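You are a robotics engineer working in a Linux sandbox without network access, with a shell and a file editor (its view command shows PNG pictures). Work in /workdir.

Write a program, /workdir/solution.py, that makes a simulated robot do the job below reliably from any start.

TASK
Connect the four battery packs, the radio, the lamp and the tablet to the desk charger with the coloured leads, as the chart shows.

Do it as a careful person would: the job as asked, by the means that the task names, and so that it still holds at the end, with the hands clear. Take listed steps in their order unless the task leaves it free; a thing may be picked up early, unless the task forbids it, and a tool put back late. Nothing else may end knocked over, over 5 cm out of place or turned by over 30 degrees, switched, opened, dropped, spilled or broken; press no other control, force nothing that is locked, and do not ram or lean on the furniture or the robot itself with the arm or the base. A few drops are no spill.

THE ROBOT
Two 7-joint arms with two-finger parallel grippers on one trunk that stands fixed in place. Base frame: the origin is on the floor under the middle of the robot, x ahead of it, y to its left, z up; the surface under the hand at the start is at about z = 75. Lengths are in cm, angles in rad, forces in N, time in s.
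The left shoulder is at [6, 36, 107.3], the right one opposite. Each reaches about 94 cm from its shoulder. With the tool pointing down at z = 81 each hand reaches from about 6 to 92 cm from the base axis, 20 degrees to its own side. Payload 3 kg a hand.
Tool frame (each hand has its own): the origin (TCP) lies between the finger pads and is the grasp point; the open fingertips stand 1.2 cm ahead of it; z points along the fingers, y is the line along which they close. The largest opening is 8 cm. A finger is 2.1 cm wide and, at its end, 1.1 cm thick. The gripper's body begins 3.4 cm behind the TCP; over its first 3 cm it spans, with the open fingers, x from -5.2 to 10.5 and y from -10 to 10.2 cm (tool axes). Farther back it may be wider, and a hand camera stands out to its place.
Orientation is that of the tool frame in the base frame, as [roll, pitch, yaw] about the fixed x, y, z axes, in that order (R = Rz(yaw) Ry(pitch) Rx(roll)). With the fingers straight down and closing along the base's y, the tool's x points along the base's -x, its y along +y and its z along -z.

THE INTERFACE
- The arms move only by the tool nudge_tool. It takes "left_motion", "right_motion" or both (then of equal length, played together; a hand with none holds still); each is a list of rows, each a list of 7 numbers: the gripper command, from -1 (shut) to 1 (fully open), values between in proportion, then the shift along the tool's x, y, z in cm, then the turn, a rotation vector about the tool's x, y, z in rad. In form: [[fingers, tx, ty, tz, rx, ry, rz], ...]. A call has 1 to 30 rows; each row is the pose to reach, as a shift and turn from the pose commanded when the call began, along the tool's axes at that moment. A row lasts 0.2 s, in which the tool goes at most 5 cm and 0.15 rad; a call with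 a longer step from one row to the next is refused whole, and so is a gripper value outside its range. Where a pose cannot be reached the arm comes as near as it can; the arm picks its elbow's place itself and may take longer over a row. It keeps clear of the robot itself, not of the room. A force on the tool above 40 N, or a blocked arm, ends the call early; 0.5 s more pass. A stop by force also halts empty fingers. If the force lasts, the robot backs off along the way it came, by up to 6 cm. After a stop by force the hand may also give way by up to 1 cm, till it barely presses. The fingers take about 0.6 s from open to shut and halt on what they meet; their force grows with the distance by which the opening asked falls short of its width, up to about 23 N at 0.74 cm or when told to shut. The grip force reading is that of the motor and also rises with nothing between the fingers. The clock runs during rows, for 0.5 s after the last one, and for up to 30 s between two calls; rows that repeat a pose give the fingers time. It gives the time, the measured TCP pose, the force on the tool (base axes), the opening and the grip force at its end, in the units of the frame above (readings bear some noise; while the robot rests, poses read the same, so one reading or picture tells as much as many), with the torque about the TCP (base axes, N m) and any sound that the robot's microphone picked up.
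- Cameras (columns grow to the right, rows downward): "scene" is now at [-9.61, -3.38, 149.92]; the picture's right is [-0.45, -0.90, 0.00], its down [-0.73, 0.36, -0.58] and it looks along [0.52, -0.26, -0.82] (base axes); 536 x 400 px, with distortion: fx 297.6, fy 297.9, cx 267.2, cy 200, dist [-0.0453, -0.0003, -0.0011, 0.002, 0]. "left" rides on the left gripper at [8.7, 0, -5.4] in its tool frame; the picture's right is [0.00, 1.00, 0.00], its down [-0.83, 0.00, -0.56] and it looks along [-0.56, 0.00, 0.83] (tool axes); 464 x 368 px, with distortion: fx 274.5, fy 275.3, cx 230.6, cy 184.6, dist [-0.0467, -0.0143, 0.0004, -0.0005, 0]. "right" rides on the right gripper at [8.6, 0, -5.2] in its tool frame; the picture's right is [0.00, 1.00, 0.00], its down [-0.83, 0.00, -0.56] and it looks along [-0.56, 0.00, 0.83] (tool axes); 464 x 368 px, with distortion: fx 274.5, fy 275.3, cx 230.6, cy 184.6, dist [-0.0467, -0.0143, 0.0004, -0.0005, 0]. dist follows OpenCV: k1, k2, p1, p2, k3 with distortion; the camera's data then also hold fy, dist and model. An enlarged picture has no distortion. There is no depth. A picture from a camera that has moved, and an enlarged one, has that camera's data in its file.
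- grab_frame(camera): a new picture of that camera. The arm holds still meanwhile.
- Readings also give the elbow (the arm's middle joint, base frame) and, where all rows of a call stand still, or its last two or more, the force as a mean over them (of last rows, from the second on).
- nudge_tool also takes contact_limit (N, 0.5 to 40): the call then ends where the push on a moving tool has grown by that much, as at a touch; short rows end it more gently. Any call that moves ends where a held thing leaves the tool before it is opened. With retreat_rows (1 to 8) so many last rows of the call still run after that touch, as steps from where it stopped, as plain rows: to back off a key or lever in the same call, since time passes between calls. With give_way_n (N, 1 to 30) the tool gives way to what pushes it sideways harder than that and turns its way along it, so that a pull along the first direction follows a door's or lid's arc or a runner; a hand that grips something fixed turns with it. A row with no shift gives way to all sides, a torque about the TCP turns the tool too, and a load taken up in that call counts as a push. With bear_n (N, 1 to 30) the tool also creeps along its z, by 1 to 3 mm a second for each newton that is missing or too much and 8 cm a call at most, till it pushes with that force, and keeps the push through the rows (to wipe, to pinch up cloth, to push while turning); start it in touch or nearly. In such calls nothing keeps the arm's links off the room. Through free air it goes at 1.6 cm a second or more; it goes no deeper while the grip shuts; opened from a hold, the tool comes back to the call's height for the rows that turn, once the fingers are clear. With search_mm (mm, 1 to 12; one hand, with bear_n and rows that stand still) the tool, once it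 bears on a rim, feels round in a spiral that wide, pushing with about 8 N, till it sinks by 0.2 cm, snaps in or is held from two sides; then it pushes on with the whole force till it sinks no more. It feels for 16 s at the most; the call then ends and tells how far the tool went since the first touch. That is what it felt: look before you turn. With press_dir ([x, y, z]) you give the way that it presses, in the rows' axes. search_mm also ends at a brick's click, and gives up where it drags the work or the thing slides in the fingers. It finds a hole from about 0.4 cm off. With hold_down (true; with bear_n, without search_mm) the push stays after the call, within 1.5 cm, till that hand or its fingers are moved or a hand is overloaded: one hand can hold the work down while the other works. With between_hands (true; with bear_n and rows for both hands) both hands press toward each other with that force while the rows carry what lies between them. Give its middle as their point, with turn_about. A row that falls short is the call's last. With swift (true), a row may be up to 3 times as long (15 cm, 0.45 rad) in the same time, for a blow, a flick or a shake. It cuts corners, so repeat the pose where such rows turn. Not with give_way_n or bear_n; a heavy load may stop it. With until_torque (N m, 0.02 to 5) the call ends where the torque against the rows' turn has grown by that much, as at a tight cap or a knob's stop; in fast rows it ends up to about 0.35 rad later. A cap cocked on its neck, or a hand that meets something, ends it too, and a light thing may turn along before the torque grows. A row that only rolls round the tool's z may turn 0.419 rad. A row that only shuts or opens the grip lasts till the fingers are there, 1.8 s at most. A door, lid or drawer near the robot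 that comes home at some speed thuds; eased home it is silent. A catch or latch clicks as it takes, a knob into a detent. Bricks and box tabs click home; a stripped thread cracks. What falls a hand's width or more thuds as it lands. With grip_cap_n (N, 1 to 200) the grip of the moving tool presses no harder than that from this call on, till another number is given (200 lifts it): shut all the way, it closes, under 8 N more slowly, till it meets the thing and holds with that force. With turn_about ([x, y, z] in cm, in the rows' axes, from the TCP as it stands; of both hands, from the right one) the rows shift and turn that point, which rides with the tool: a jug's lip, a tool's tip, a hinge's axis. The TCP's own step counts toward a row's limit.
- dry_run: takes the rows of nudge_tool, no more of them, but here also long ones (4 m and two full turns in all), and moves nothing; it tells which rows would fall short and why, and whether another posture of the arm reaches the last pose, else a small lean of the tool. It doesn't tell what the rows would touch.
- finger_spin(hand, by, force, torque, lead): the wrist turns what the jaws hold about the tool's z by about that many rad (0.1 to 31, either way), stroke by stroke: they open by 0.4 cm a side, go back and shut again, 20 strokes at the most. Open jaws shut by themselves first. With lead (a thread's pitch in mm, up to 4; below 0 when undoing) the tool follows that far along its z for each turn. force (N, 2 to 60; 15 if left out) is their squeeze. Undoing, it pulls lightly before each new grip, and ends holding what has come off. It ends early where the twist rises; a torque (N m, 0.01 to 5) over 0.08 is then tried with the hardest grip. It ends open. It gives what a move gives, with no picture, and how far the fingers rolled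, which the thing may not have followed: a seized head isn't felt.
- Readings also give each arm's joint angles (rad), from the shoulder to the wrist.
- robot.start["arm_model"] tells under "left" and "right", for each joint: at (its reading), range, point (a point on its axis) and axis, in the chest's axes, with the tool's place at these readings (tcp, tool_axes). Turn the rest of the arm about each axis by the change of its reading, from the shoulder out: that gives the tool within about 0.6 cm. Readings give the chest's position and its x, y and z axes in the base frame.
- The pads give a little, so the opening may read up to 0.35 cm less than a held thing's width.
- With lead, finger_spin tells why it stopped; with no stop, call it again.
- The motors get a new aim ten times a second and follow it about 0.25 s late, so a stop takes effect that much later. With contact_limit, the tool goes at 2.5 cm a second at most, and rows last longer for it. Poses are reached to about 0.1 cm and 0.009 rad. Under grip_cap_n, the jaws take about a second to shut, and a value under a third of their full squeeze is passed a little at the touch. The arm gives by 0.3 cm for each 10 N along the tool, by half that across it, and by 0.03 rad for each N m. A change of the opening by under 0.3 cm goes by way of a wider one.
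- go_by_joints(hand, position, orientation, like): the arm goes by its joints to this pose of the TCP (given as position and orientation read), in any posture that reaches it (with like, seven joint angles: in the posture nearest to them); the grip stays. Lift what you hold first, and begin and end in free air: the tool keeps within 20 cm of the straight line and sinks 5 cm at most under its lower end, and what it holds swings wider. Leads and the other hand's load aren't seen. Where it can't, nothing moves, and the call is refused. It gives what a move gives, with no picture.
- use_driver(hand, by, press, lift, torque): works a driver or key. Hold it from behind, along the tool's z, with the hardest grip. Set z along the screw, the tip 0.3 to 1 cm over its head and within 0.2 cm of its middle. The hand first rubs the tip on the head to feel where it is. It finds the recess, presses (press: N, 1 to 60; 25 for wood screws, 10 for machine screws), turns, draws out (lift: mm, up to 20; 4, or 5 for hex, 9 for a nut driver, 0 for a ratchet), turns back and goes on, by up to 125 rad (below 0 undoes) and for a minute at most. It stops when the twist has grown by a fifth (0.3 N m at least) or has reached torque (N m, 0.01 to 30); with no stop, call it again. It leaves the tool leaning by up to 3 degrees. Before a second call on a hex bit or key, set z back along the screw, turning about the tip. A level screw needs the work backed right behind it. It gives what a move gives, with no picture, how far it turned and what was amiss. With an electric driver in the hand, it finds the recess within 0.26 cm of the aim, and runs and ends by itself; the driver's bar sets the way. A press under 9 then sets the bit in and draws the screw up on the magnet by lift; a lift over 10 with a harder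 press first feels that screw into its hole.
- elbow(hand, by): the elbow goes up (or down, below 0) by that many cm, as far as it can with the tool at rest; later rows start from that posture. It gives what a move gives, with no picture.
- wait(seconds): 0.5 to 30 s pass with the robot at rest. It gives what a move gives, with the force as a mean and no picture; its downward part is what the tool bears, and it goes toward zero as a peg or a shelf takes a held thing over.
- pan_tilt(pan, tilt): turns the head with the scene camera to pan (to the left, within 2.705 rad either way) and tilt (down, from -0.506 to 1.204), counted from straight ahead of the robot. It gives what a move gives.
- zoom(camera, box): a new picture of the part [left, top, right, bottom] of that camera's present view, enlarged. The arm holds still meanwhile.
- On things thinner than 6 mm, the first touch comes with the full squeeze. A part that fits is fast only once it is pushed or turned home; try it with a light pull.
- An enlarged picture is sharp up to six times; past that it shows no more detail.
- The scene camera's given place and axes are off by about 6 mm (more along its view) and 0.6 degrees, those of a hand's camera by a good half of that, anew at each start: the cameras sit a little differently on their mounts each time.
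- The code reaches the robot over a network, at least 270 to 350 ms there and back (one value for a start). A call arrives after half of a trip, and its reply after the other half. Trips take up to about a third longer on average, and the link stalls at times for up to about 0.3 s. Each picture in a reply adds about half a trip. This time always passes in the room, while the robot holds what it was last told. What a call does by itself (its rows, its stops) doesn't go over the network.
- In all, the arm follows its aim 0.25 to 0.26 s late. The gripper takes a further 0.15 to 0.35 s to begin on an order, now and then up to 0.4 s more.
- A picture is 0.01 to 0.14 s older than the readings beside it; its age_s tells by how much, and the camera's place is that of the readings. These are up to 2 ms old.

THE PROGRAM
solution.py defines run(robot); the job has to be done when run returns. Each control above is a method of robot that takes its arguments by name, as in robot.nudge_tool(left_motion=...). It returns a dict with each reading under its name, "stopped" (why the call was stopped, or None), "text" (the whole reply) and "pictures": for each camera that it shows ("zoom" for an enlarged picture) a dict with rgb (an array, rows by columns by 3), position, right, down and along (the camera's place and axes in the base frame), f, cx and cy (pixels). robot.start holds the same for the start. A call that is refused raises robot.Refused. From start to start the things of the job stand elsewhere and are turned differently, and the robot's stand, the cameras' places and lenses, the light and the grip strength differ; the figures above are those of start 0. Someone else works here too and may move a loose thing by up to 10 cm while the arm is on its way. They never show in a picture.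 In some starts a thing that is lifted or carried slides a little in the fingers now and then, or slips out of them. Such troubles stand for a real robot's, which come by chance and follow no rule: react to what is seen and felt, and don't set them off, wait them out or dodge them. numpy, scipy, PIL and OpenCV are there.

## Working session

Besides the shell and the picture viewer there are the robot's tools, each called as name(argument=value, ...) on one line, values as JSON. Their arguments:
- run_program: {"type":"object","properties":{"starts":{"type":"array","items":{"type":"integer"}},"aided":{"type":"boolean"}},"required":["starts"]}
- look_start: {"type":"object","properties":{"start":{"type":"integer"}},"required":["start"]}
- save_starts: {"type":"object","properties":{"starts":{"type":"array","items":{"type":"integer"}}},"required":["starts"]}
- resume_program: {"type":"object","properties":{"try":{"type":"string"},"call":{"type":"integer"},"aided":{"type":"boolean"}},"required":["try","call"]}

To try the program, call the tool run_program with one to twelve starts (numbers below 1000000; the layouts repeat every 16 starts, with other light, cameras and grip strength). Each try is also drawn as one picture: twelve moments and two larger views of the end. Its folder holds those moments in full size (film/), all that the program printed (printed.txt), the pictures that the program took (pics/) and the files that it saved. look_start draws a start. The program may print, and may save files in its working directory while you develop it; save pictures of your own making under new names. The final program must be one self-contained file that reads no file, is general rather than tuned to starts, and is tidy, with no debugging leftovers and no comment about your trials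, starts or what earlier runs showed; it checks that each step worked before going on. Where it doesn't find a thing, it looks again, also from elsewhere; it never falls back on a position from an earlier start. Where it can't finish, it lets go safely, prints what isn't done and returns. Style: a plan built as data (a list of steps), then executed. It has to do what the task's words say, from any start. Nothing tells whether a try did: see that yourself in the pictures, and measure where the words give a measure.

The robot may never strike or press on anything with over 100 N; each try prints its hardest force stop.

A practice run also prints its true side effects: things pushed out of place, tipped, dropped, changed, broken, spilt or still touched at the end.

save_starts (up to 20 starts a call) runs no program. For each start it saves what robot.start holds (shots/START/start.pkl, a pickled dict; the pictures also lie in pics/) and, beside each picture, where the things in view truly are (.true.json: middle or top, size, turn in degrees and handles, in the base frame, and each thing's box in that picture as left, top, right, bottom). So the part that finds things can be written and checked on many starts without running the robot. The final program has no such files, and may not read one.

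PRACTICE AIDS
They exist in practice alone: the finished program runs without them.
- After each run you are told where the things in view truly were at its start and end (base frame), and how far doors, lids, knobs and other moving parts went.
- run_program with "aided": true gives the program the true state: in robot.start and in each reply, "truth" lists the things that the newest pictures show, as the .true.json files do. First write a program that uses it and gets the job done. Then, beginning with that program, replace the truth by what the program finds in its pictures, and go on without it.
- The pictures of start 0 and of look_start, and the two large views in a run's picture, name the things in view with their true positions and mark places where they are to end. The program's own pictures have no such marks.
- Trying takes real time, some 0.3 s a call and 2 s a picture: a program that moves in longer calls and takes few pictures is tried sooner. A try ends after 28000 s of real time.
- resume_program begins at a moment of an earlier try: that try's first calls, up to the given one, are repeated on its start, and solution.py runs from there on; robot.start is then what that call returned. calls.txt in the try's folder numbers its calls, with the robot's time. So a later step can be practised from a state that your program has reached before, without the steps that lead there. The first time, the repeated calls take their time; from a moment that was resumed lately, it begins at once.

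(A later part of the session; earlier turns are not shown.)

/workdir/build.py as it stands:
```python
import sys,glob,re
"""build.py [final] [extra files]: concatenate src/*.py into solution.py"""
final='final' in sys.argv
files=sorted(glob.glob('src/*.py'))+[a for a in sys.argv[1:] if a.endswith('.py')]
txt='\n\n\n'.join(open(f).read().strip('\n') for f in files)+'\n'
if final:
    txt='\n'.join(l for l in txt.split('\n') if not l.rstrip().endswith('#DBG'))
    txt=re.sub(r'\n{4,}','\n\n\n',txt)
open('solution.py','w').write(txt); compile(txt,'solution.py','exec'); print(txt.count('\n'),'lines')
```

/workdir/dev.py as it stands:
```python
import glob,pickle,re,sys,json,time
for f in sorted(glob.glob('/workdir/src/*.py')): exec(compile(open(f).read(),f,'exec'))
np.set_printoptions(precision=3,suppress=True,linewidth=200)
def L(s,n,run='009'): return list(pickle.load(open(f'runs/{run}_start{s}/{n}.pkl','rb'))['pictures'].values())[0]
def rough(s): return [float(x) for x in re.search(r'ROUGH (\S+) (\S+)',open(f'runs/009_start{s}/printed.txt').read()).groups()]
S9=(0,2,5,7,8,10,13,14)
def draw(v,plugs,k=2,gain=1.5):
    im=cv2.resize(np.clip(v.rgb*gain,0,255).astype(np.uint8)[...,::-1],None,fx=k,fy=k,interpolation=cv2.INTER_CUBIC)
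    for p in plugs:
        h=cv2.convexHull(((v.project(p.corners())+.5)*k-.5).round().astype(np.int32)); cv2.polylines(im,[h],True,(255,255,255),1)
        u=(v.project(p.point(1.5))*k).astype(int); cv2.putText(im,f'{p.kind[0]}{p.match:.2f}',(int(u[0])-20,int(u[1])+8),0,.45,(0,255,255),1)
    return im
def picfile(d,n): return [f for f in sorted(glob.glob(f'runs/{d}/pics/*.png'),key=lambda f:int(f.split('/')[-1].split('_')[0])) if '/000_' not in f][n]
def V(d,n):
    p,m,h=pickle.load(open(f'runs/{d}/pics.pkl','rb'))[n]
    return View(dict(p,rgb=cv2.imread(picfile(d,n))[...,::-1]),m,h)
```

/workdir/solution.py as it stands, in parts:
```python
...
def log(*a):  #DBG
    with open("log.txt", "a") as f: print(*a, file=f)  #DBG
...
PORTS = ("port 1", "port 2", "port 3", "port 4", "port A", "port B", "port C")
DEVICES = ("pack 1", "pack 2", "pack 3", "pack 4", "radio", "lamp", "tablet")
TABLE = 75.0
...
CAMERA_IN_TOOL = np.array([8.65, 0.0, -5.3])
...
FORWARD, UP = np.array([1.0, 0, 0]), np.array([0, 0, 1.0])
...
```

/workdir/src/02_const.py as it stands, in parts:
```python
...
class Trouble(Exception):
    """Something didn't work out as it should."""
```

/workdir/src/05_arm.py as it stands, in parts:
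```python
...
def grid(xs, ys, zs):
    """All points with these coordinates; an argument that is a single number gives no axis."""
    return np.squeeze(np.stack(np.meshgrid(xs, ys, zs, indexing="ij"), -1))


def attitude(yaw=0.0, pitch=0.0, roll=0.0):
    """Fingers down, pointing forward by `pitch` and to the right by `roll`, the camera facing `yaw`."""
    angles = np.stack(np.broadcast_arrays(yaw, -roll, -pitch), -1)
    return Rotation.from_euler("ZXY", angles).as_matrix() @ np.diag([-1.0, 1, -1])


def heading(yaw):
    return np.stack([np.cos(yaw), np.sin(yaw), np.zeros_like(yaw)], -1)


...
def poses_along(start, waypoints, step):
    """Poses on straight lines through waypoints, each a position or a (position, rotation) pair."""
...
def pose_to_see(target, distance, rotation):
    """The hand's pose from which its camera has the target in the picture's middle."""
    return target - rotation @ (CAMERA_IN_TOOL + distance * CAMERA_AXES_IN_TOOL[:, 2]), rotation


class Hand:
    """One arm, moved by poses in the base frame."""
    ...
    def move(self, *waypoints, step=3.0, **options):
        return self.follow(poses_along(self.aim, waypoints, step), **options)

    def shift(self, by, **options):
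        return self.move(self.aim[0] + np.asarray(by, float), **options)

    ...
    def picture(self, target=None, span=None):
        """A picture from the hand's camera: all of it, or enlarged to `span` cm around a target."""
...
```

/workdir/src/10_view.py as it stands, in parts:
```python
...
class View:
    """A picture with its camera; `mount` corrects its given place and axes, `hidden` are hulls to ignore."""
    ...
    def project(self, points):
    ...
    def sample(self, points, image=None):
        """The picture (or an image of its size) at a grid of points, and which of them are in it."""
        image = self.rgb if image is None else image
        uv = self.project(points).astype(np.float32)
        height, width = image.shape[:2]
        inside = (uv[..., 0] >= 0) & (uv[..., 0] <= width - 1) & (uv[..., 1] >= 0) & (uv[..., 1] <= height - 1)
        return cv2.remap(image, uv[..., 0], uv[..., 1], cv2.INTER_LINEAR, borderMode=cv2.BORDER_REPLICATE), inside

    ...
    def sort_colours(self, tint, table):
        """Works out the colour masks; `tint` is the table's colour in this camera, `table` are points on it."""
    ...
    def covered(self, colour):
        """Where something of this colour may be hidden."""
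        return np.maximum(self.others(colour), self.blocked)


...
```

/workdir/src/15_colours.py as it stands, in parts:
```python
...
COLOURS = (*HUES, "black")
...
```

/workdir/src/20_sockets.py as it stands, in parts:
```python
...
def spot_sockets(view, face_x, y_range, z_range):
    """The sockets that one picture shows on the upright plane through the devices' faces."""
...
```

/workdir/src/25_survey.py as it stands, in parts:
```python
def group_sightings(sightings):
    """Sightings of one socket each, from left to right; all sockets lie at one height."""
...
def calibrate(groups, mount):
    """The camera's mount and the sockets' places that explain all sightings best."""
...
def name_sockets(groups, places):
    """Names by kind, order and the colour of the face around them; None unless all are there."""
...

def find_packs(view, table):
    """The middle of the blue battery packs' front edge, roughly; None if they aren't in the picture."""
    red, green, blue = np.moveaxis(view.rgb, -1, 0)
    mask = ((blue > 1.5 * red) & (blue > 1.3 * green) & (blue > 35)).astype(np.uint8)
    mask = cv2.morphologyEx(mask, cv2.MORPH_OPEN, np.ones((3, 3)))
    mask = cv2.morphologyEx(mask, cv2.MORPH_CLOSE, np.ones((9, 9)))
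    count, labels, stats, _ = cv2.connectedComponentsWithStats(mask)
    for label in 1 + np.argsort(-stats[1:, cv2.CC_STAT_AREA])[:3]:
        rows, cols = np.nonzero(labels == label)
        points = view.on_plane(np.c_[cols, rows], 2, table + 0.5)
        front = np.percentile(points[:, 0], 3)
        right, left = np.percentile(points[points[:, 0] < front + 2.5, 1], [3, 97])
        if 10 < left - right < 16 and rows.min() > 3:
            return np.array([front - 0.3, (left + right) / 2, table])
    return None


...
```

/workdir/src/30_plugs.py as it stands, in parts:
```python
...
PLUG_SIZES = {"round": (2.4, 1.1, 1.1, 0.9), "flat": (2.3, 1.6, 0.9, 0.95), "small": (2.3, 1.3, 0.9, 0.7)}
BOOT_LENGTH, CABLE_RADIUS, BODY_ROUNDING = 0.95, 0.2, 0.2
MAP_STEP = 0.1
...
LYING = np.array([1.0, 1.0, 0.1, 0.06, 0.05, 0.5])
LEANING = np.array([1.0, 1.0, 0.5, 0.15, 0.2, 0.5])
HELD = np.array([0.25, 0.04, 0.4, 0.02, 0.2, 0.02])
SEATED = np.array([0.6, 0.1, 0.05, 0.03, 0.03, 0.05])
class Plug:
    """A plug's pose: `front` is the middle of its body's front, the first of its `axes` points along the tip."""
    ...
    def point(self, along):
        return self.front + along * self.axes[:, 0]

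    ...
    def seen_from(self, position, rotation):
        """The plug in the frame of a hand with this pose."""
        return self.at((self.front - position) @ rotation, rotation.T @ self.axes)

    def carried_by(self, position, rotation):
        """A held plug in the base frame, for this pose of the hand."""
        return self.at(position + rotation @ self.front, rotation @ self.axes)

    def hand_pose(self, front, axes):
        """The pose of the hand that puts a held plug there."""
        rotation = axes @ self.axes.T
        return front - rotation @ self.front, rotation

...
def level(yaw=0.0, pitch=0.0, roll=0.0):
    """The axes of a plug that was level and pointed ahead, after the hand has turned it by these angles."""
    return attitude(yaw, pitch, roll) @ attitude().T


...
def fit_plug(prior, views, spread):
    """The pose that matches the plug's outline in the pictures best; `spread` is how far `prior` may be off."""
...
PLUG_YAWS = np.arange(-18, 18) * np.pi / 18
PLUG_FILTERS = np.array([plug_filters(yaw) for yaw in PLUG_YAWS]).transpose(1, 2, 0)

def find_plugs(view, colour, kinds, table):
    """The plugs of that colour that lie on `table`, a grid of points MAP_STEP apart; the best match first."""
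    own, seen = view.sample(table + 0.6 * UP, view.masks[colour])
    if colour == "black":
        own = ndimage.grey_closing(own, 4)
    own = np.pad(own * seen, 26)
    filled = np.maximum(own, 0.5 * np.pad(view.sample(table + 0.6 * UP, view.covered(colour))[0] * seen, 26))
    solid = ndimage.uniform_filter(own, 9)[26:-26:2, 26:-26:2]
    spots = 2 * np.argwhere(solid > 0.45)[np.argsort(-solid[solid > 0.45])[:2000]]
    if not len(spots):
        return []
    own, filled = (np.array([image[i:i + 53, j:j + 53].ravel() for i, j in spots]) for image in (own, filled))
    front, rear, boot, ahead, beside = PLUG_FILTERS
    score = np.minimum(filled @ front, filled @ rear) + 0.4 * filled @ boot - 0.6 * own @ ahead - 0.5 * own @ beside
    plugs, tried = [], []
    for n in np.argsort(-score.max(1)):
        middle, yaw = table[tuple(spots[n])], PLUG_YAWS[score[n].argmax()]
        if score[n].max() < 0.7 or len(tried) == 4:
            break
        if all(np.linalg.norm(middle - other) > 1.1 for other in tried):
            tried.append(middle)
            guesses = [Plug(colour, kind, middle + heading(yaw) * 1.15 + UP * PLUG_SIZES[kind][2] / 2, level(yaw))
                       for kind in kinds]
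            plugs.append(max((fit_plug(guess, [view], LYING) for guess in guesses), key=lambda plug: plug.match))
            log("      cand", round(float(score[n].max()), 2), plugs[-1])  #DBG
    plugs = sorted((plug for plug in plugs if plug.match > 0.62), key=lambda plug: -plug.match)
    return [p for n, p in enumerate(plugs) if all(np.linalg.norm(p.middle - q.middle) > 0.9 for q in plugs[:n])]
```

View /workdir/view/a.png

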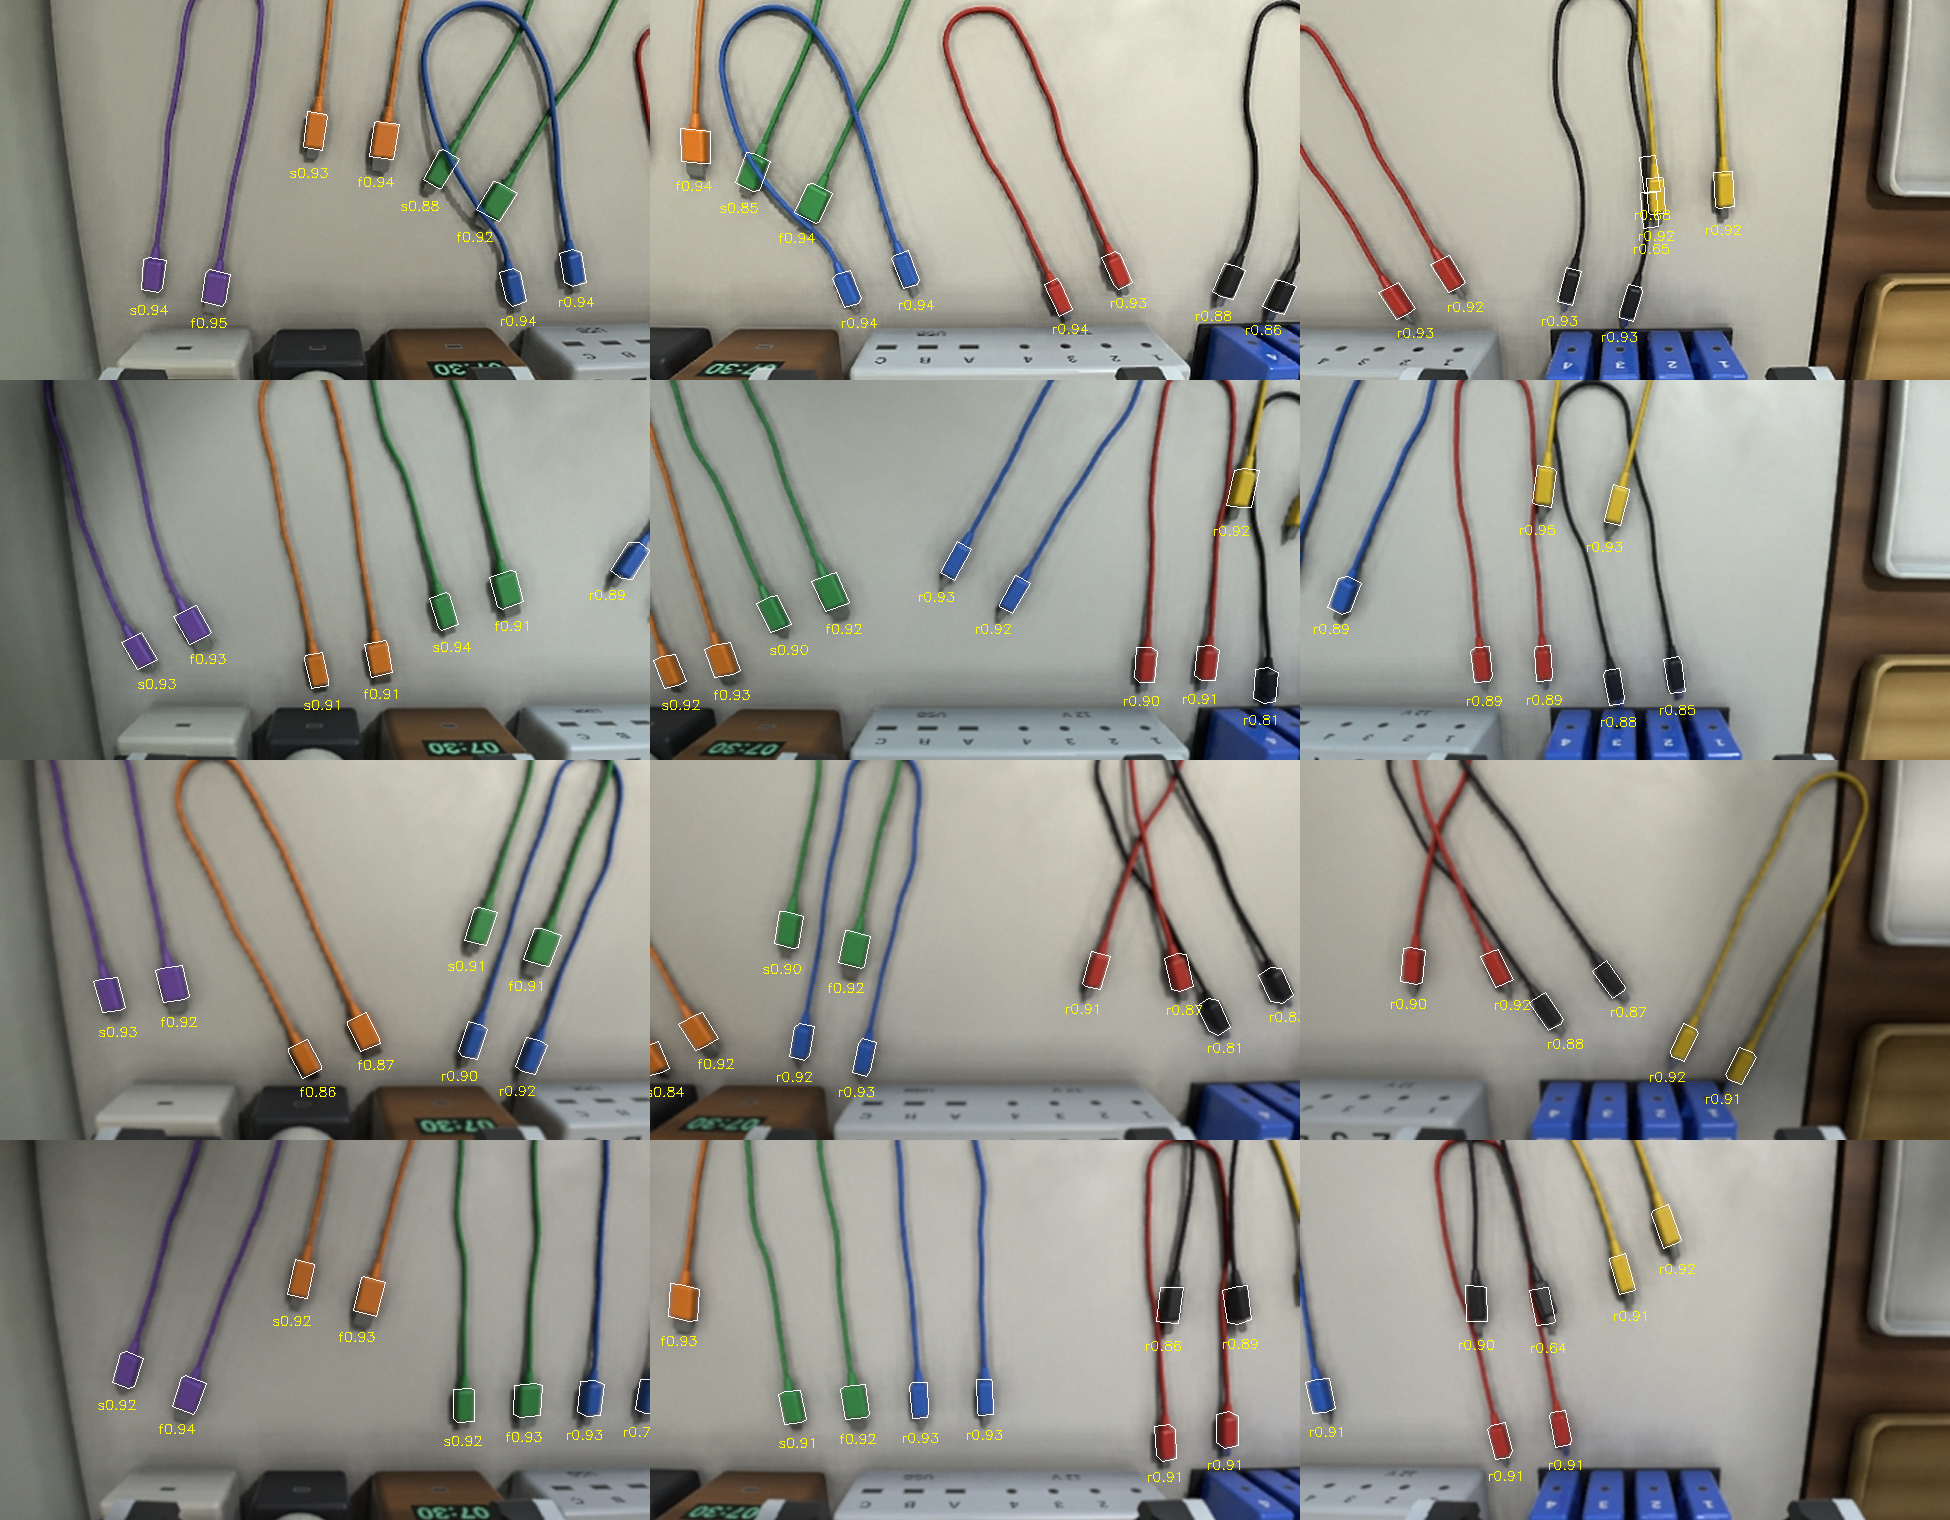

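```bash
cd /workdir && python - <<'E'
s=open('src/30_plugs.py').read()
a=s.index("def find_plugs")
s=s[:a]+'''def spot_plugs(view, colour, kinds, table):
    """What may be plugs of that colour on `table` (a grid MAP_STEP apart), each as {kind: its fit as that kind}."""
    own, seen = view.sample(table + 0.6 * UP, view.masks[colour])
    if colour == "black":
        own = ndimage.grey_closing(own, 4)
    own = np.pad(own * seen, 26)
    filled = np.maximum(own, 0.5 * np.pad(view.sample(table + 0.6 * UP, view.covered(colour))[0] * seen, 26))
    solid = ndimage.uniform_filter(own, 9)[26:-26:2, 26:-26:2]
    spots = 2 * np.argwhere(solid > 0.45)[np.argsort(-solid[solid > 0.45])[:1200]]
    if not len(spots):
        return []
    own, filled = (np.array([image[i:i + 53, j:j + 53].ravel() for i, j in spots]) for image in (own, filled))
    front, rear, boot, ahead, beside = PLUG_FILTERS
    score = np.minimum(filled @ front, filled @ rear) + 0.4 * filled @ boot - 0.6 * own @ ahead - 0.5 * own @ beside
    found, tried = [], []
    for n in np.argsort(-score.max(1)):
        middle, yaw = table[tuple(spots[n])], PLUG_YAWS[score[n].argmax()]
        if score[n].max() < 0.7 or len(tried) == 4:
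            break
        if all(np.linalg.norm(middle - other) > 1.1 for other in tried):
            tried.append(middle)
            guesses = [Plug(colour, kind, middle + heading(yaw) * 1.15 + UP * PLUG_SIZES[kind][2] / 2, level(yaw))
                       for kind in set(kinds)]
            found.append({guess.kind: fit_plug(guess, [view], LYING) for guess in guesses})
            log("      cand", round(float(score[n].max()), 2), list(found[-1].values()))  #DBG
    return found


def best_plugs(spotted, kinds):
    """Of the spotted ones, the different plugs that match the kinds best; one for each kind, or None."""
    def worth(plugs):
        real = [plug for plug in plugs if plug]
        if any(np.linalg.norm(a.middle - b.middle) < 1.0 for a, b in itertools.combinations(real, 2)):
            return -1
        return sum(plug.match - 0.66 for plug in real)

    return max(itertools.product(*([None] + [fits[kind] for fits in spotted] for kind in kinds)), key=worth)
'''
open('src/30_plugs.py','w').write(s)
s=open('src/25_survey.py').read()
s=s.replace("def find_packs(view, table):","def find_packs(view):").replace("2, table + 0.5)","2, TABLE + 0.5)").replace("(left + right) / 2, table])","(left + right) / 2, TABLE])")
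open('src/25_survey.py','w').write(s)
E
cat > src/40_desk.py <<'E'
# ---------------------------------------------------------------- the desk

SHOULDER = np.array([6.0, -36.0, 107.3])
SOCKET_HEIGHT, CABLE_LENGTH, WALL_BESIDE_TABLET = 3.6, 38.5, 8.77

# first and last socket of a thing, how far it reaches beyond them, how far behind the faces it begins, its height
BLOCKS = (("pack 1", "pack 4", 2.0, 0.0, 7.2), ("port 1", "port C", 2.8, 0.0, 6.7), ("radio", "radio", 4.2, 0.0, 8.6),
          ("lamp", "lamp", 3.2, 0.0, 5.6), ("lamp", "lamp", 3.0, 0.3, 11.3), ("tablet", "tablet", 4.4, 0.0, 6.0),
          ("tablet", "tablet", 4.4, 1.7, 7.0), ("tablet", "tablet", 4.4, 3.2, 8.3), ("tablet", "tablet", 4.4, 4.5, 9.8),
          ("pack 1", "tablet", 0.0, 11.0, 32.0))

# turns of a plug (yaw, pitch, roll) with which it still goes into its socket, the straightest first
LEANS = ((0, 0, 0), (0, 0.04, 0), (0, 0, -0.07), (-0.06, 0, 0.06), (-0.11, 0, 0.12), (-0.12, 0, 0.14),
         (0, 0.09, 0), (0, 0.04, -0.13))


def hand_hull():
    """Points on the gripper's body, its camera and the wrist, in the tool frame."""
    middle = ((1.6, 2.35), (2.45, 2.5), (3.45, 3.0), (4.25, 3.65), (5.2, 4.55), (5.2, 7.0))
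    ends = ((1.6, 3.0), (2.5, 3.3), (3.25, 4.05), (4.0, 5.0), (4.0, 7.5))
    body = [(side * x, y, -back) for y in np.linspace(-9.6, 9.6, 17) for side in (1, -1)
            for x, back in (middle if abs(y) < 7 else ends)]
    camera = [(x, y, -back) for x, back in ((8.0, 3.9), (10.4, 5.55), (10.4, 8.0)) for y in (-2.5, 0, 2.5)]
    wrist = [heading(np.arange(12) * np.pi / 6) * radius - back * UP for radius, back in ((6.0, 14), (7.5, 23))]
    return np.concatenate([body, camera, grid([-2, 2], [-10.2, 10.2], -9).reshape(-1, 3), *wrist])


HULL = hand_hull()


def hull_points(positions, rotations):
    return positions[..., None, :] + HULL @ np.swapaxes(rotations, -1, -2)


def finger_points(positions, rotations, openings):
    """Points on the fingers, for one pose or for many."""
    finger = np.array([(x, y, z) for x in (-PAD_HALF_WIDTH, PAD_HALF_WIDTH)
                       for y, z in ((0, PAD_REACH), (FINGER_THICKNESS, PAD_REACH), (0, 0), (1.4, 0), (2.4, -1.6))])
    finger = finger + np.multiply.outer(openings, LEFT / 2)[..., None, :]
    return positions[..., None, :] + np.concatenate([finger, finger * (1, -1, 1)], -2) @ np.swapaxes(rotations, -1, -2)


def spare_reach(positions, rotations):
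    """How much farther the arm could stretch."""
    along = rotations[..., 2]
    wrist = positions - 21.0 * along - SHOULDER
    ahead = (wrist * along).sum(-1)
    return 71.0 - np.hypot(np.sqrt((wrist * wrist).sum(-1) - ahead * ahead) - 8.8, ahead)


class Desk:
    """The devices and the wall as the sockets place them, and what is plugged in."""

    def __init__(self, sockets):
        self.sockets, self.plugged = sockets, {}
        self.face, _, height = np.median(list(sockets.values()), 0)
        self.top, self.wall = height - SOCKET_HEIGHT, sockets["tablet"][1] - WALL_BESIDE_TABLET
        self.edge = sockets["pack 1"][1] + 7.5
        self.table = grid(np.arange(self.face - 33, self.face - 0.4, MAP_STEP),
                          np.arange(self.wall + 0.2, self.edge, MAP_STEP), self.top)
        self.leads = {colour: np.zeros(self.table.shape[:2], np.float32) for colour in COLOURS}
        self.blocks = [((self.face + behind, sockets[last][1] - beyond, 0),
                        (self.face + 40, sockets[first][1] + beyond, self.top + tall))
                       for first, last, beyond, behind, tall in BLOCKS]
        self.blocks.append(((-100, -200, 0), (200, self.wall, 300)))

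    def room(self, positions, rotations, openings, plugs=True):
        """How far the hand stays from the devices, the wall and the plugs in their sockets."""
        points = np.concatenate([hull_points(positions, rotations), finger_points(positions, rotations, openings)], -2)
        blocks = list(self.blocks)
        for plug in self.plugged.values() if plugs else ():
            corners = plug.corners()
            blocks.append(((corners[:, 0].min() - BOOT_LENGTH, corners[:, 1].min(), 0), corners.max(0)))
        return np.min([np.maximum(low - points, points - high).max(-1).min(-1) for low, high in blocks], 0)

    def off_the_wall(self, position, rotation, margin=1.2):
        """The pose, shifted to the left if the hand would come closer to the wall."""
        return position + LEFT * max(0, self.wall + margin - hull_points(position, rotation)[:, 1].min()), rotation

    def way_in(self, held, socket):
        """The number of the first lean with which the hand can bring the held plug home, or None."""
        for number, lean in enumerate(LEANS):
            position, rotation = held.hand_pose(self.sockets[socket], level(*lean))
            if self.room(position, rotation, held.width, plugs=False) > 0.2 and spare_reach(position, rotation) > 0:
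                return number
        return None

    def around(self, place, reach):
        """The slices of the table's grid within `reach` of a place."""
        middle = (place[:2] - self.table[0, 0, :2]) / MAP_STEP
        return tuple(slice(int(np.clip(at - reach / MAP_STEP, 0, size - 2)), int(max(2, at + reach / MAP_STEP)))
                     for at, size in zip(middle, self.table.shape))

    def note_leads(self, view):
        """Takes over from a picture from above where the leads lie."""
        blocked, seen = view.sample(self.table + 0.3 * UP, view.blocked)
        seen &= blocked == 0
        pixels = view.project(self.table + 0.3 * UP).astype(np.float32)
        for colour, lead in self.leads.items():
            lead[seen] = cv2.remap(view.masks[colour], pixels, None, cv2.INTER_LINEAR)[seen]

    def look_up(self, image, points):
        """The values of a map of the table at these points."""
        at = np.round((points[..., :2] - self.table[0, 0, :2]) / MAP_STEP).astype(int)
        at = np.clip(at, 0, np.array(image.shape) - 1)
        return image[at[..., 0], at[..., 1]]

    def free_spot(self, colour, near, anchor=None):
        """A place for a plug in the open, near a place and not too far from the plug at `anchor`."""
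        others = sum(lead for other, lead in self.leads.items() if other != colour)
        crowd = ndimage.uniform_filter(others, (45, 45)) + 0.5 * ndimage.uniform_filter(others, (45, 20))
        spots = grid(np.arange(self.face - 20, self.face - 8.5, 0.5), np.arange(self.wall + 13, self.edge - 4, 0.5), self.top)
        cost = 60 * self.look_up(crowd, spots) + 0.25 * np.linalg.norm((spots - near)[..., :2], axis=-1)
        if anchor is not None:
            cost += np.maximum(0, np.linalg.norm(spots - anchor, axis=-1) - 0.7 * CABLE_LENGTH)
        return spots[np.unravel_index(cost.argmin(), cost.shape)]
E
cat > src/45_grasp.py <<'E'
# ---------------------------------------------------------------- grasps

Grasp = namedtuple("Grasp", "position rotation opening on_table cost")

FIRM_PATCH, REGRASP_COST, OVER_CABLES = 0.42, 2.5, 0.45

# turn against the plug, pitch, roll, TCP behind the plug's front, fingertips over the table, spare opening, shift aside
GRASP_CHOICES = np.array([(turn, pitch, roll, back, lift, *jaws) for turn, pitch, roll, back, lift, jaws in itertools.product(
    (0, 0.15, -0.15, 0.3, -0.3, 0.45, -0.45, 0.6, -0.6), (0.0, 0.2, 0.35, 0.48, 0.55), (0, 0.12, -0.12, 0.24, -0.24, 0.35, -0.35),
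    (1.0, 1.85, 2.1, 2.35), (0, OVER_CABLES), ((0.55, 0), (1.2, 0), (1.2, 0.3), (1.2, -0.3), (2.0, 0.6), (2.0, -0.6)))])


def tip_depth(pitch):
    """How far the fingertips' lowest corner is below the TCP."""
    return PAD_HALF_WIDTH * np.abs(np.sin(pitch)) + PAD_REACH * np.cos(pitch)


def patch(held):
    """The area in which each pad touches the held plug."""
    steps = (np.arange(20) + 0.5) / 20
    side = held.front + grid(-steps * held.length, 0, (steps - 0.5) * held.height) @ held.axes.T
    return np.mean((np.abs(side[..., 0]) < PAD_HALF_WIDTH) & (np.abs(side[..., 2]) < PAD_REACH)) * held.length * held.height


def clutter(desk, plug):
    """Maps of the cables and of the other plugs around a plug."""
    cables, bodies = np.zeros((2, *desk.table.shape[:2]), np.float32)
    part = desk.around(plug.middle, 6)
    local = (desk.table[part] - plug.front) @ level(plug.yaw)
    itself = (np.abs(local[..., 1]) < plug.width / 2 + 0.25) & (local[..., 0] < 1.2) & (local[..., 0] > -4.2)
    for colour, lead in desk.leads.items():
        lead = np.clip(2 * lead[part] - 0.5, 0, 1) * ~(itself & (colour in (plug.colour, "black")))
        cables[part] = np.maximum(cables[part], lead)
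        bodies[part] = np.maximum(bodies[part], ndimage.grey_opening(lead, 7))
    return cables, ndimage.grey_dilation(bodies, 3)


def plan_grasp(desk, plug, socket, whim=0.0, seed=0):
    """The best way to take a plug for this socket, or None; `whim` varies the choice after a miss."""
    turn, pitch, roll, back, lift, spare, aside = GRASP_CHOICES.T
    cost = (1.5 * np.abs(turn) + 4 * turn ** 2 + 4 * np.abs(roll) + 0.8 * np.abs(pitch - 0.35) + 0.5 * np.abs(back - 1.85)
            + lift + 0.6 * np.abs(spare - 1.2) + 0.3 * np.abs(aside))
    holds, which = np.unique(GRASP_CHOICES[:, [1, 3, 4]], axis=0, return_inverse=True)
    extra = []
    for tilt, behind, above in holds:
        front = np.array([behind, 0, plug.height / 2 - tip_depth(tilt) - 0.08 - above])
        held = plug.at(front, np.eye(3)).seen_from(np.zeros(3), attitude(0, tilt))
        lean, area = desk.way_in(held, socket), patch(held)
        extra.append(np.inf if area < 0.2 else REGRASP_COST if lean is None or area < FIRM_PATCH + 0.08 else 0.15 * lean)
    cost += np.array(extra)[which.ravel()]
    if whim:
        chance = np.random.default_rng(seed)
        for column in GRASP_CHOICES.T:
            values, which = np.unique(column, return_inverse=True)
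            cost += whim * chance.random(len(values))[which]

    yaw = plug.yaw + turn
    rotations = attitude(yaw, pitch, roll)
    openings = plug.width + spare + 2.0 * np.abs(np.sin(turn)) + plug.height * np.abs(np.sin(roll))
    lowest = desk.top + lift + tip_depth(pitch) * np.cos(roll) + (openings / 2 + FINGER_THICKNESS) * np.abs(np.sin(roll))
    heights = np.maximum(lowest, plug.point(-1.4)[2] - plug.height / 2 + tip_depth(pitch) - 0.3)
    grip = plug.point(-1.4)
    sideways = aside + (heights - grip[2]) * np.tan(roll)
    positions = grip - (back - 1.4)[:, None] * heading(yaw) + sideways[:, None] * heading(yaw + np.pi / 2)
    positions[:, 2] = heights

    cables, bodies = clutter(desk, plug)
    best = None
    order = np.argsort(cost)
    for some in np.split(order, np.arange(250, len(order), 250)):
        if cost[some[0]] > (best.cost if best else 12):
            break
        some = some[(spare_reach(positions[some], rotations[some]) > 0) & np.isfinite(cost[some])]
        hull = hull_points(positions[some], rotations[some]).min(1)
        keep = (hull[:, 2] > desk.top + 0.35) & (hull[:, 1] > desk.wall + 0.3)
        some, low = some[keep], hull[keep, 2] < desk.top + 1.2
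        total = cost[some] + 0.4 * low
        for inner, outer, weights in ((0, FINGER_THICKNESS + 0.15, (6, 30)), (-1, 0, (20, 30))):
            x, share, side = grid(np.linspace(-1, 1, 9) * PAD_HALF_WIDTH, np.linspace(0.1, 0.9, 5), [1, -1]).reshape(-1, 3).T
            half = openings[some, None] / 2
            y = side * (half + share * outer + share * inner * (half - plug.width / 2 + 0.2))
            tips = positions[some, None] + np.stack(np.broadcast_arrays(x, y, PAD_REACH), -1) @ rotations[some].transpose(0, 2, 1)
            above = tips[..., 2] - desk.top
            total += weights[0] * (desk.look_up(cables, tips) * np.where(above < OVER_CABLES - 0.01, 2, 0.15)).mean(1)
            total += weights[1] * (desk.look_up(bodies, tips) * (above < 1.2)).mean(1)
        better = total < (best.cost if best else np.inf)
        some, total = some[better], total[better]
        if len(some):
            total[desk.room(positions[some], rotations[some], openings[some]) < 0.3] = np.inf
            if np.isfinite(total.min()):
                n = some[total.argmin()]
                best = Grasp(positions[n], rotations[n], openings[n], lift[n] == 0 and heights[n] == lowest[n], total.min())
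                chosen = GRASP_CHOICES[n]  #DBG
    log("    grasp", plug, socket, (chosen.tolist(), round(float(best.cost), 2)) if best else None)  #DBG
    return best


def left_lying(plug, anchor):
    """Roughly how a plug will lie once the other end of its lead is at `anchor`."""
    apart = plug.middle[1] - anchor[1]
    share = np.clip((abs(apart) - 10) / 22, 0, 1)
    yaw = (1 - share) * plug.yaw + share * np.copysign(1.35, apart)
    return plug.at(plug.middle + heading(yaw) * plug.length / 2, level(yaw))
E
cat > src/50_job.py <<'E'
# ---------------------------------------------------------------- the work

# where the sockets are looked at from: place along the row from the packs' middle, yaw, pitch, roll
STATIONS = ((0, 0, -0.1, 0), (-2, 0.5, 0.4, -0.25), (-10, -0.6, 0.1, 0.2), (-20, 0, 0.45, 0), (-23, 0.7, 0.1, -0.2),
            (-30, -0.7, 0.1, 0.25), (-38, 0.3, 0.3, 0.2), (-50, -0.1, 0.4, 0.15), (-52, -0.6, 0.1, 0), (-54, -0.3, 0.2, 0.25))
MORE_STATIONS = ((-54, -0.2, 0.45, 0.25), (-46, 0, 0.2, 0.1), (-36, -0.2, 0.45, 0), (-26, 0.2, 0.3, 0),
                 (-16, -0.2, 0.3, 0), (-4, 0, 0.45, 0), (1, 0.2, 0.3, -0.1))
OVERVIEWS = ((42, -15, 112), (50, 0, 114), (36, 0, 110), (55, -15, 116))
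CARRY_HEIGHT, TOW_PULL, TRIES = 8.0, 14.0, 7


class Blocked(Trouble):
    """No grasp reaches the plug where it lies."""


def within_reach(position, rotation):
    """The pose, drawn toward the shoulder if the arm would be stretched."""
    toward = (SHOULDER - position) * (1, 1, 0)
    return position + toward / np.linalg.norm(toward) * 1.2 * max(0, 2.5 - spare_reach(position, rotation)), rotation


class Worker:
    """Does the steps of the plan with the right hand."""

    def __init__(self, robot):
        self.robot, self.hand = robot, Hand(robot, "right")
        self.desk = self.tint = self.held = None
        self.colour_of, self.partner, self.lying = {}, {}, {}
        self.misses = 0

    # ---- getting to know the desk

    def make_room(self):
        """Takes the left hand out of the way."""
        left = Hand(self.robot, "left")
        left.move((np.array([38, left.position[1], 110]), attitude()), [30, 48, 108], step=4)

    def survey(self):
        """Finds the sockets and reads the chart."""
        for place in OVERVIEWS:
            self.hand.move((place, attitude()))
            packs = find_packs(self.hand.picture())
            if packs is not None and self.find_sockets(packs):
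                return self.read_chart()
        raise Trouble("the sockets weren't found")

    def find_sockets(self, packs):
        hand, views = self.hand, []
        face, middle, height = packs + SOCKET_HEIGHT * UP
        hand.move(([face - 14, middle - 4, height + 20], attitude(0, 0.2)))
        for stations in (STATIONS, MORE_STATIONS):
            for along, *angles in stations:
                target = np.array([face, middle + along, height])
                hand.move(within_reach(*pose_to_see(target - 1.4 * UP, 19, attitude(*angles))))
                views.append(hand.picture(target, 22))
            sockets, band = None, 2.0
            for _ in range(3):
                sightings = [s for view in views
                             for s in spot_sockets(view, face, (middle - 66, middle + 10), (height - band, height + band))]
                groups = group_sightings(sightings) if sightings else []
                if len(groups) < 6:
                    break
                hand.mount, places = calibrate(groups, hand.mount)
                face, _, height = np.median(places, 0)
                sockets = name_sockets(groups, places) if band < 2 else None
                if sockets:
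                    self.desk = Desk(sockets)
                    log("DESK", hand.mount, self.desk.face, self.desk.top, places.T); keep("desk", (hand.mount, sockets))  #DBG
                    return True
                band = 1.0
        hand.shift(15 * UP)
        return False

    def read_chart(self):
        middle = self.desk.sockets["port A"] + (18, -2, 15)
        for back, aside, pitch in ((30, 0, 0.5), (26, 3, 0.45), (34, -3, 0.55), (24, -2, 0.35), (36, 2, 0.4)):
            self.travel(middle + (-back, aside, 22), attitude(0, pitch), opening=8)
            chart = read_chart(self.hand.picture(middle, 42), middle)
            log("CHART", chart)  #DBG
            if chart:
                for colour, (port, device) in chart.items():
                    self.colour_of.update({port: colour, device: colour})
                    self.partner.update({port: device, device: port})
                return
        raise Trouble("the chart couldn't be read")

    # ---- moving and looking

    def travel(self, position, rotation, height=CARRY_HEIGHT, step=3.0, **options):
        """Up, across and down again, clear of the devices and the wall; true if the hand got there."""
        hand, desk = self.hand, self.desk
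        start, axes = hand.aim
        for z in desk.top + height + np.arange(0, 19, 3):
            ends = [(np.array([*at[:2], max(at[2], z)]), turned) for at, turned in ((start, axes), (position, rotation))]
            across = [desk.off_the_wall(*pose) for pose in ends[:1] + poses_along(ends[0], ends[1:], step - 0.5)]
            if desk.room(*map(np.array, zip(*across)), np.full(len(across), hand.width)).min() > 0.8:
                break
        return hand.move(*across, (position, rotation), step=step, **options)

    def look(self, target=None, span=None, ignore_plugged=True):
        """A picture with its colours sorted."""
        view, desk = self.hand.picture(target, span), self.desk
        if ignore_plugged:
            view.hidden += [plug.corners(0.2) for plug in desk.plugged.values()]
        table = desk.table[::5, ::5]
        if self.tint is None:
            shade, seen = view.sample(table)
            self.tint = np.median(shade[seen], 0)
            log("TINT", self.tint); keep("tint", self.tint)  #DBG
        return view.sort_colours(self.tint, table)

    def look_down(self, place, height, span=None):
        """A picture of the table around a place, from nearly straight above."""
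        desk, rotation = self.desk, attitude(0, -0.25)
        eye = np.array([min(place[0] - 0.2 * height, desk.face - 12), place[1], desk.top + height])
        self.travel(*desk.off_the_wall(*within_reach(eye - rotation @ CAMERA_IN_TOOL, rotation)), opening=8)
        view = self.look(place if span else None, span)
        desk.note_leads(view)
        return view

    def loose(self, colour):
        """The sockets that still wait for a plug of this colour."""
        return [s for s, its in self.colour_of.items() if its == colour and s not in self.desk.plugged]

    def note_plugs(self, colour, spotted):
        """Keeps where the loose plugs of a lead lie; gives the sockets whose plugs were among the spotted."""
        sockets = self.loose(colour)
        plugs = best_plugs(spotted, [PLUG_FOR[socket] for socket in sockets])

        def strayed(order):
            return sum(np.linalg.norm(plug.middle - self.lying[socket].middle)
                       for socket, plug in zip(sockets, order) if plug and socket in self.lying)

        if PLUG_FOR[sockets[0]] == "round":
            plugs = min(itertools.permutations(plugs), key=strayed)
        found = {socket: plug for socket, plug in zip(sockets, plugs) if plug}
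        self.lying.update(found)
        log("  found", found)  #DBG
        return list(found)

    def scan(self, colours, closer=False):
        """Looks over the whole table for the loose plugs of these leads."""
        desk = self.desk
        height, rows, count = (24, (-8, -20), 4) if closer else (30, (-13,), 3)
        places = grid(desk.face + np.array(rows), np.linspace(desk.wall + 14, desk.edge - 14, count), desk.top).reshape(-1, 3)
        if abs(places[-1, 1] - self.hand.position[1]) < abs(places[0, 1] - self.hand.position[1]):
            places = places[::-1]
        spotted = {colour: [] for colour in colours}
        for place in places:
            view = self.look_down(place, height)
            for colour in colours:
                kinds = [PLUG_FOR[socket] for socket in self.loose(colour)]
                spotted[colour] += spot_plugs(view, colour, kinds, desk.table[:, desk.around(place, 21)[1]])
        return [socket for colour in colours for socket in self.note_plugs(colour, spotted[colour])]

    def locate(self, socket):
        """The plug for this socket in a fresh picture from above, and that picture."""
        colour, desk = self.colour_of[socket], self.desk
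        kinds = [PLUG_FOR[its] for its in self.loose(colour)]
        for closer in (None, False, True):
            if closer is not None and socket not in self.scan([colour], closer):
                continue
            for _ in range(2 if socket in self.lying else 0):
                place = self.lying[socket].middle
                view = self.look_down(place, 24, 26)
                if socket not in self.note_plugs(colour, spot_plugs(view, colour, kinds, desk.table[desk.around(place, 14)])):
                    break
                if np.linalg.norm(self.lying[socket].middle - place) < 5:
                    return self.lying[socket], view
        raise Trouble("the plug wasn't found")

    # ---- handling a plug

    def pick(self, socket):
        """Takes the plug for this socket from the table."""
        hand, desk = self.hand, self.desk
        plug, above = self.locate(socket)
        whim = 0.4 * self.misses
        grasp = plan_grasp(desk, plug, socket, whim, self.misses)
        if grasp is None:
            raise Blocked("the plug lies out of the hand's reach")
        if not self.travel(grasp.position + 4.5 * UP, grasp.rotation, opening=grasp.opening):
            raise Trouble("the hand didn't get over the plug")
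        plug = fit_plug(plug, [above, self.look(plug.middle, 9)], LEANING)
        grasp = plug.match > 0.6 and plan_grasp(desk, plug, socket, whim, self.misses)
        if not grasp:
            log("    second look", plug)  #DBG
            raise Trouble("the plug isn't where it was seen")
        hand.move((grasp.position + 4.5 * UP, grasp.rotation), grasp.position + 1.5 * UP, opening=grasp.opening, step=1.2, rest=2)
        hand.move(grasp.position - 0.5 * grasp.on_table * UP, step=0.2, contact_limit=2.5)
        log("    touch", round(hand.position[2] - grasp.position[2], 2), "off", hand.position - grasp.position)  #DBG
        if hand.position[2] > grasp.position[2] + 0.65:
            raise Trouble("something is under the fingers")
        self.close_on(plug, bool(hand.reply["stopped"]))
        back = max(0, plug.point(plug.tip)[0] - (desk.face - 4))
        hand.move(hand.aim[0] + 1.3 * UP, hand.aim[0] + (-back, 0, 1.8), step=0.5, rest=0, contact_limit=6)

    def close_on(self, plug, touching):
        """Shuts the fingers on a plug, which lines itself up with them."""
        hand = self.hand
        if touching:
            hand.shift(0.08 * UP, rest=0)
        slant = abs(hand.rotation[2, 1])
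        if slant > 0.05:
            narrower = plug.width + 0.3
            hand.shift(-UP * (hand.opening - narrower) / 2 * slant, opening=narrower, rest=3, contact_limit=6)
        hand.grip(0)
        if not -0.27 < hand.width - plug.width < 0.1:
            hand.grip(max(hand.width, plug.width) + 1)
            raise Trouble("the fingers don't hold the plug alone")
        held = plug.seen_from(hand.position, hand.rotation)
        along = held.axes[:, 0] * (1, 0, 1) / np.hypot(*held.axes[::2, 0])
        self.held = held.at(held.point(-1.4) * (1, 0, 1) + 1.4 * along, np.c_[along, LEFT, np.cross(along, LEFT)])

    def carry(self, position, rotation):
        """Brings the held plug there, gently enough to notice a cable that catches."""
        arrived = self.travel(position, rotation, step=2.0, contact_limit=5)
        if self.hand.width < self.held.width - 0.4:
            raise Trouble("the plug slipped out")
        if not arrived:
            raise Trouble("the lead or the hand caught on something")

    def tow(self, other):
        """Draws the lead's other plug into the open by the held one."""
        desk, start = self.desk, other.middle
        side = 1 if start[1] < (desk.wall + desk.edge) / 2 else -1
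        back = min(start[0] - (desk.face - 31), CABLE_LENGTH)
        across = np.sqrt((CABLE_LENGTH + 3 + TOW_PULL) ** 2 - back ** 2)
        goal = np.array([start[0] - back, np.clip(start[1] + side * across, desk.wall + 13, desk.edge), desk.top + CARRY_HEIGHT])
        self.carry(goal, attitude(0, 0.1))
        toward = (goal - start) * (1, 1, 0)
        distance = np.linalg.norm(toward)
        return other.at(other.front + toward / distance * max(0, distance - CABLE_LENGTH - 3), other.axes)

    def examine(self, socket):
        """Sees how the plug sits in the fingers, with the table behind it."""
        hand, desk = self.hand, self.desk
        place = np.array([desk.face - 13, desk.sockets[socket][1], desk.top + CARRY_HEIGHT])
        self.carry(*desk.off_the_wall(place, attitude(0, -0.1 + 0.25 * (self.held_pitch() < 0.1))))
        expected = self.held.carried_by(hand.position, hand.rotation)
        seen = fit_plug(expected, [self.look(expected.middle, 6)], HELD)
        log("    held", expected, "->", seen, "by", expected.axes.T @ (seen.front - expected.front))  #DBG
        if seen.match < 0.6:
            raise Trouble("the plug isn't seen between the fingers")
        self.held = seen.seen_from(hand.position, hand.rotation)
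        log("    patch", round(patch(self.held), 2), "lean", desk.way_in(self.held, socket))  #DBG
        if patch(self.held) < FIRM_PATCH or desk.way_in(self.held, socket) is None:
            raise Trouble("the plug needs a better grip")

    def held_pitch(self):
        """The hand's pitch at which the held plug is level."""
        return np.arctan2(self.held.axes[2, 0], -self.held.axes[0, 0])

    def push_in(self, socket):
        """Pushes the held plug into the socket; true if it snapped in, else it is drawn back."""
        hand, desk, held = self.hand, self.desk, self.held
        axes = level(*LEANS[desk.way_in(held, socket)])
        ready = held.hand_pose(desk.sockets[socket] - held.tip * axes[:, 0] - 0.9 * FORWARD, axes)
        hand.move(desk.off_the_wall(ready[0] + (-3, 0, 1), ready[1]), step=1.5, rest=0)
        hand.move(ready, step=0.6, rest=2, contact_limit=5)
        hand.aim = hand.position, hand.rotation
        hand.move(ready, rest=2)
        hand.shift((held.tip + 1.8) * FORWARD, step=0.15, contact_limit=16)
        log("    pushed", hand.sounds, held.carried_by(hand.position, hand.rotation).front - desk.sockets[socket])  #DBG
        if "snap" not in " ".join(hand.sounds):
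            hand.move(hand.aim[0], rest=1, bear_n=18, search_mm=3, press_dir=[float(v) for v in FORWARD @ hand.rotation])
            log("    searched", hand.sounds, held.carried_by(hand.position, hand.rotation).front - desk.sockets[socket])  #DBG
        if "snap" in " ".join(hand.sounds):
            return True
        hand.shift(-3 * FORWARD, step=0.4)
        return False

    def let_go(self, spare):
        """Opens the fingers a little and draws them off the plug."""
        hand = self.hand
        hand.grip(self.held.width + spare)
        self.held = None
        hand.move(hand.aim[0] - 2.2 * hand.aim[1][:, 2], step=0.5, rest=0)

    def put_down(self, socket):
        """Lays the held plug on a free part of the table."""
        hand, desk, held = self.hand, self.desk, self.held
        if hand.width > held.width - 0.4:
            partner = desk.plugged.get(self.partner[socket])
            spot = desk.free_spot(held.colour, hand.position, partner.middle if partner else None)
            pitch = np.clip(self.held_pitch(), 0, 0.45)
            self.travel(spot + (tip_depth(pitch) + 3.5) * UP, attitude(0, pitch), step=2.0, contact_limit=5)
            hand.move([*hand.aim[0][:2], desk.top + tip_depth(pitch) - 0.3], step=0.3, contact_limit=2.5)
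            hand.shift(0.1 * UP, rest=0)
        self.lying[socket] = held.carried_by(hand.position, hand.rotation)
        self.let_go(0.8)

    def unplug(self, socket):
        """Takes a plug out of its socket again."""
        hand, desk = self.hand, self.desk
        plug = desk.plugged.pop(socket)
        pitch = 0.55 if socket in DEVICES[4:] else 0.35
        held = plug.at(np.array([2.1, 0, -1.0]), np.eye(3)).seen_from(np.zeros(3), attitude(0, pitch))
        lean = desk.way_in(held, socket)
        position, rotation = held.hand_pose(plug.front, level(*LEANS[lean or 0]))
        self.travel(position - 3.5 * rotation[:, 2], rotation, opening=plug.width + 0.4)
        hand.move(position, step=0.25, contact_limit=4)
        hand.grip(0)
        self.held = held
        hand.shift(-3 * FORWARD, step=0.3)

    # ---- the steps

    def plug_in(self, socket):
        """Brings the right plug to this socket and pushes it home."""
        desk, partner = self.desk, self.partner[socket]
        for _ in range(TRIES):
            log("STEP", socket, self.colour_of[socket], "misses", self.misses)  #DBG
            try:
                self.pick(socket)
                other = None if partner in desk.plugged else self.lying.get(partner)
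                if other and plan_grasp(desk, left_lying(other, desk.sockets[socket]), partner) is None:
                    self.lying[partner] = self.tow(other)
                self.seat(socket)
                return
            except Blocked:
                log("TROUBLE blocked")  #DBG
                self.draw_out(socket)
            except Trouble as trouble:
                log("TROUBLE", trouble)  #DBG
                self.misses += self.held is None
                if self.held:
                    self.put_down(socket)
        raise Trouble("its plug wouldn't go in")

    def seat(self, socket):
        """Puts the held plug into the socket and lets go of it."""
        for _ in range(2):
            self.examine(socket)
            if self.push_in(socket):
                self.desk.plugged[socket] = self.held.at(self.desk.sockets[socket], np.eye(3))
                self.misses = 0
                log("DONE", socket)  #DBG
                return self.let_go(0.3)
        raise Trouble("the plug didn't snap in")

    def draw_out(self, socket):
        """Tows a plug that the hand can't reach by the lead's other end."""
        partner = self.partner[socket]
        was_plugged = partner in self.desk.plugged
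        try:
            self.unplug(partner) if was_plugged else self.pick(partner)
            self.lying[socket] = self.tow(self.lying[socket])
            self.seat(partner)
        except Trouble as trouble:
            log("TROUBLE in draw_out", trouble)  #DBG
            if self.held:
                self.put_down(partner)

    def inspect(self):
        """Looks at every plug in its socket; one that isn't home counts as loose again."""
        desk = self.desk
        for group in (DEVICES[:4], PORTS[:4], PORTS[4:], DEVICES[4:6], DEVICES[6:]):
            sockets = [socket for socket in group if socket in desk.plugged]
            if not sockets:
                continue
            middle = np.mean([desk.plugged[socket].middle for socket in sockets], 0)
            rotation = attitude(0, -0.25)
            self.travel(*desk.off_the_wall(*within_reach(middle + (-2.5, 0, 13), rotation)), opening=8)
            view = self.look(middle, 18, ignore_plugged=False)
            for socket in sockets:
                seen = fit_plug(desk.plugged[socket], [view], SEATED)
                log("CHECK", socket, seen, seen.front - desk.sockets[socket])  #DBG

    def withdraw(self):
        """Takes the hand away from the work, empty."""
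        if self.held:
            self.put_down(next(s for s in self.loose(self.held.colour) if PLUG_FOR[s] == self.held.kind))
        if self.desk:
            self.travel(self.desk.sockets["port A"] + (-20, 0, 26), attitude(), height=16, opening=8)
E
cat > src/60_plan.py <<'E'
# ---------------------------------------------------------------- the plan

Step = namedtuple("Step", "action socket", defaults=(None,))


def order_ends(worker, colour):
    """The lead's two sockets in the order that disturbs its other end least; round plugs may swap sockets."""
    desk, lying = worker.desk, worker.lying
    sockets = worker.loose(colour)
    if not all(socket in lying for socket in sockets):
        return sorted(sockets, key=lambda socket: socket not in lying)
    plugs = [lying[socket] for socket in sockets]
    options = []
    for pairing in (plugs, plugs[::-1]) if plugs[0].kind == "round" else (plugs,):
        for (first, plug), (second, other) in itertools.permutations(zip(sockets, pairing)):
            goal = desk.sockets[first]
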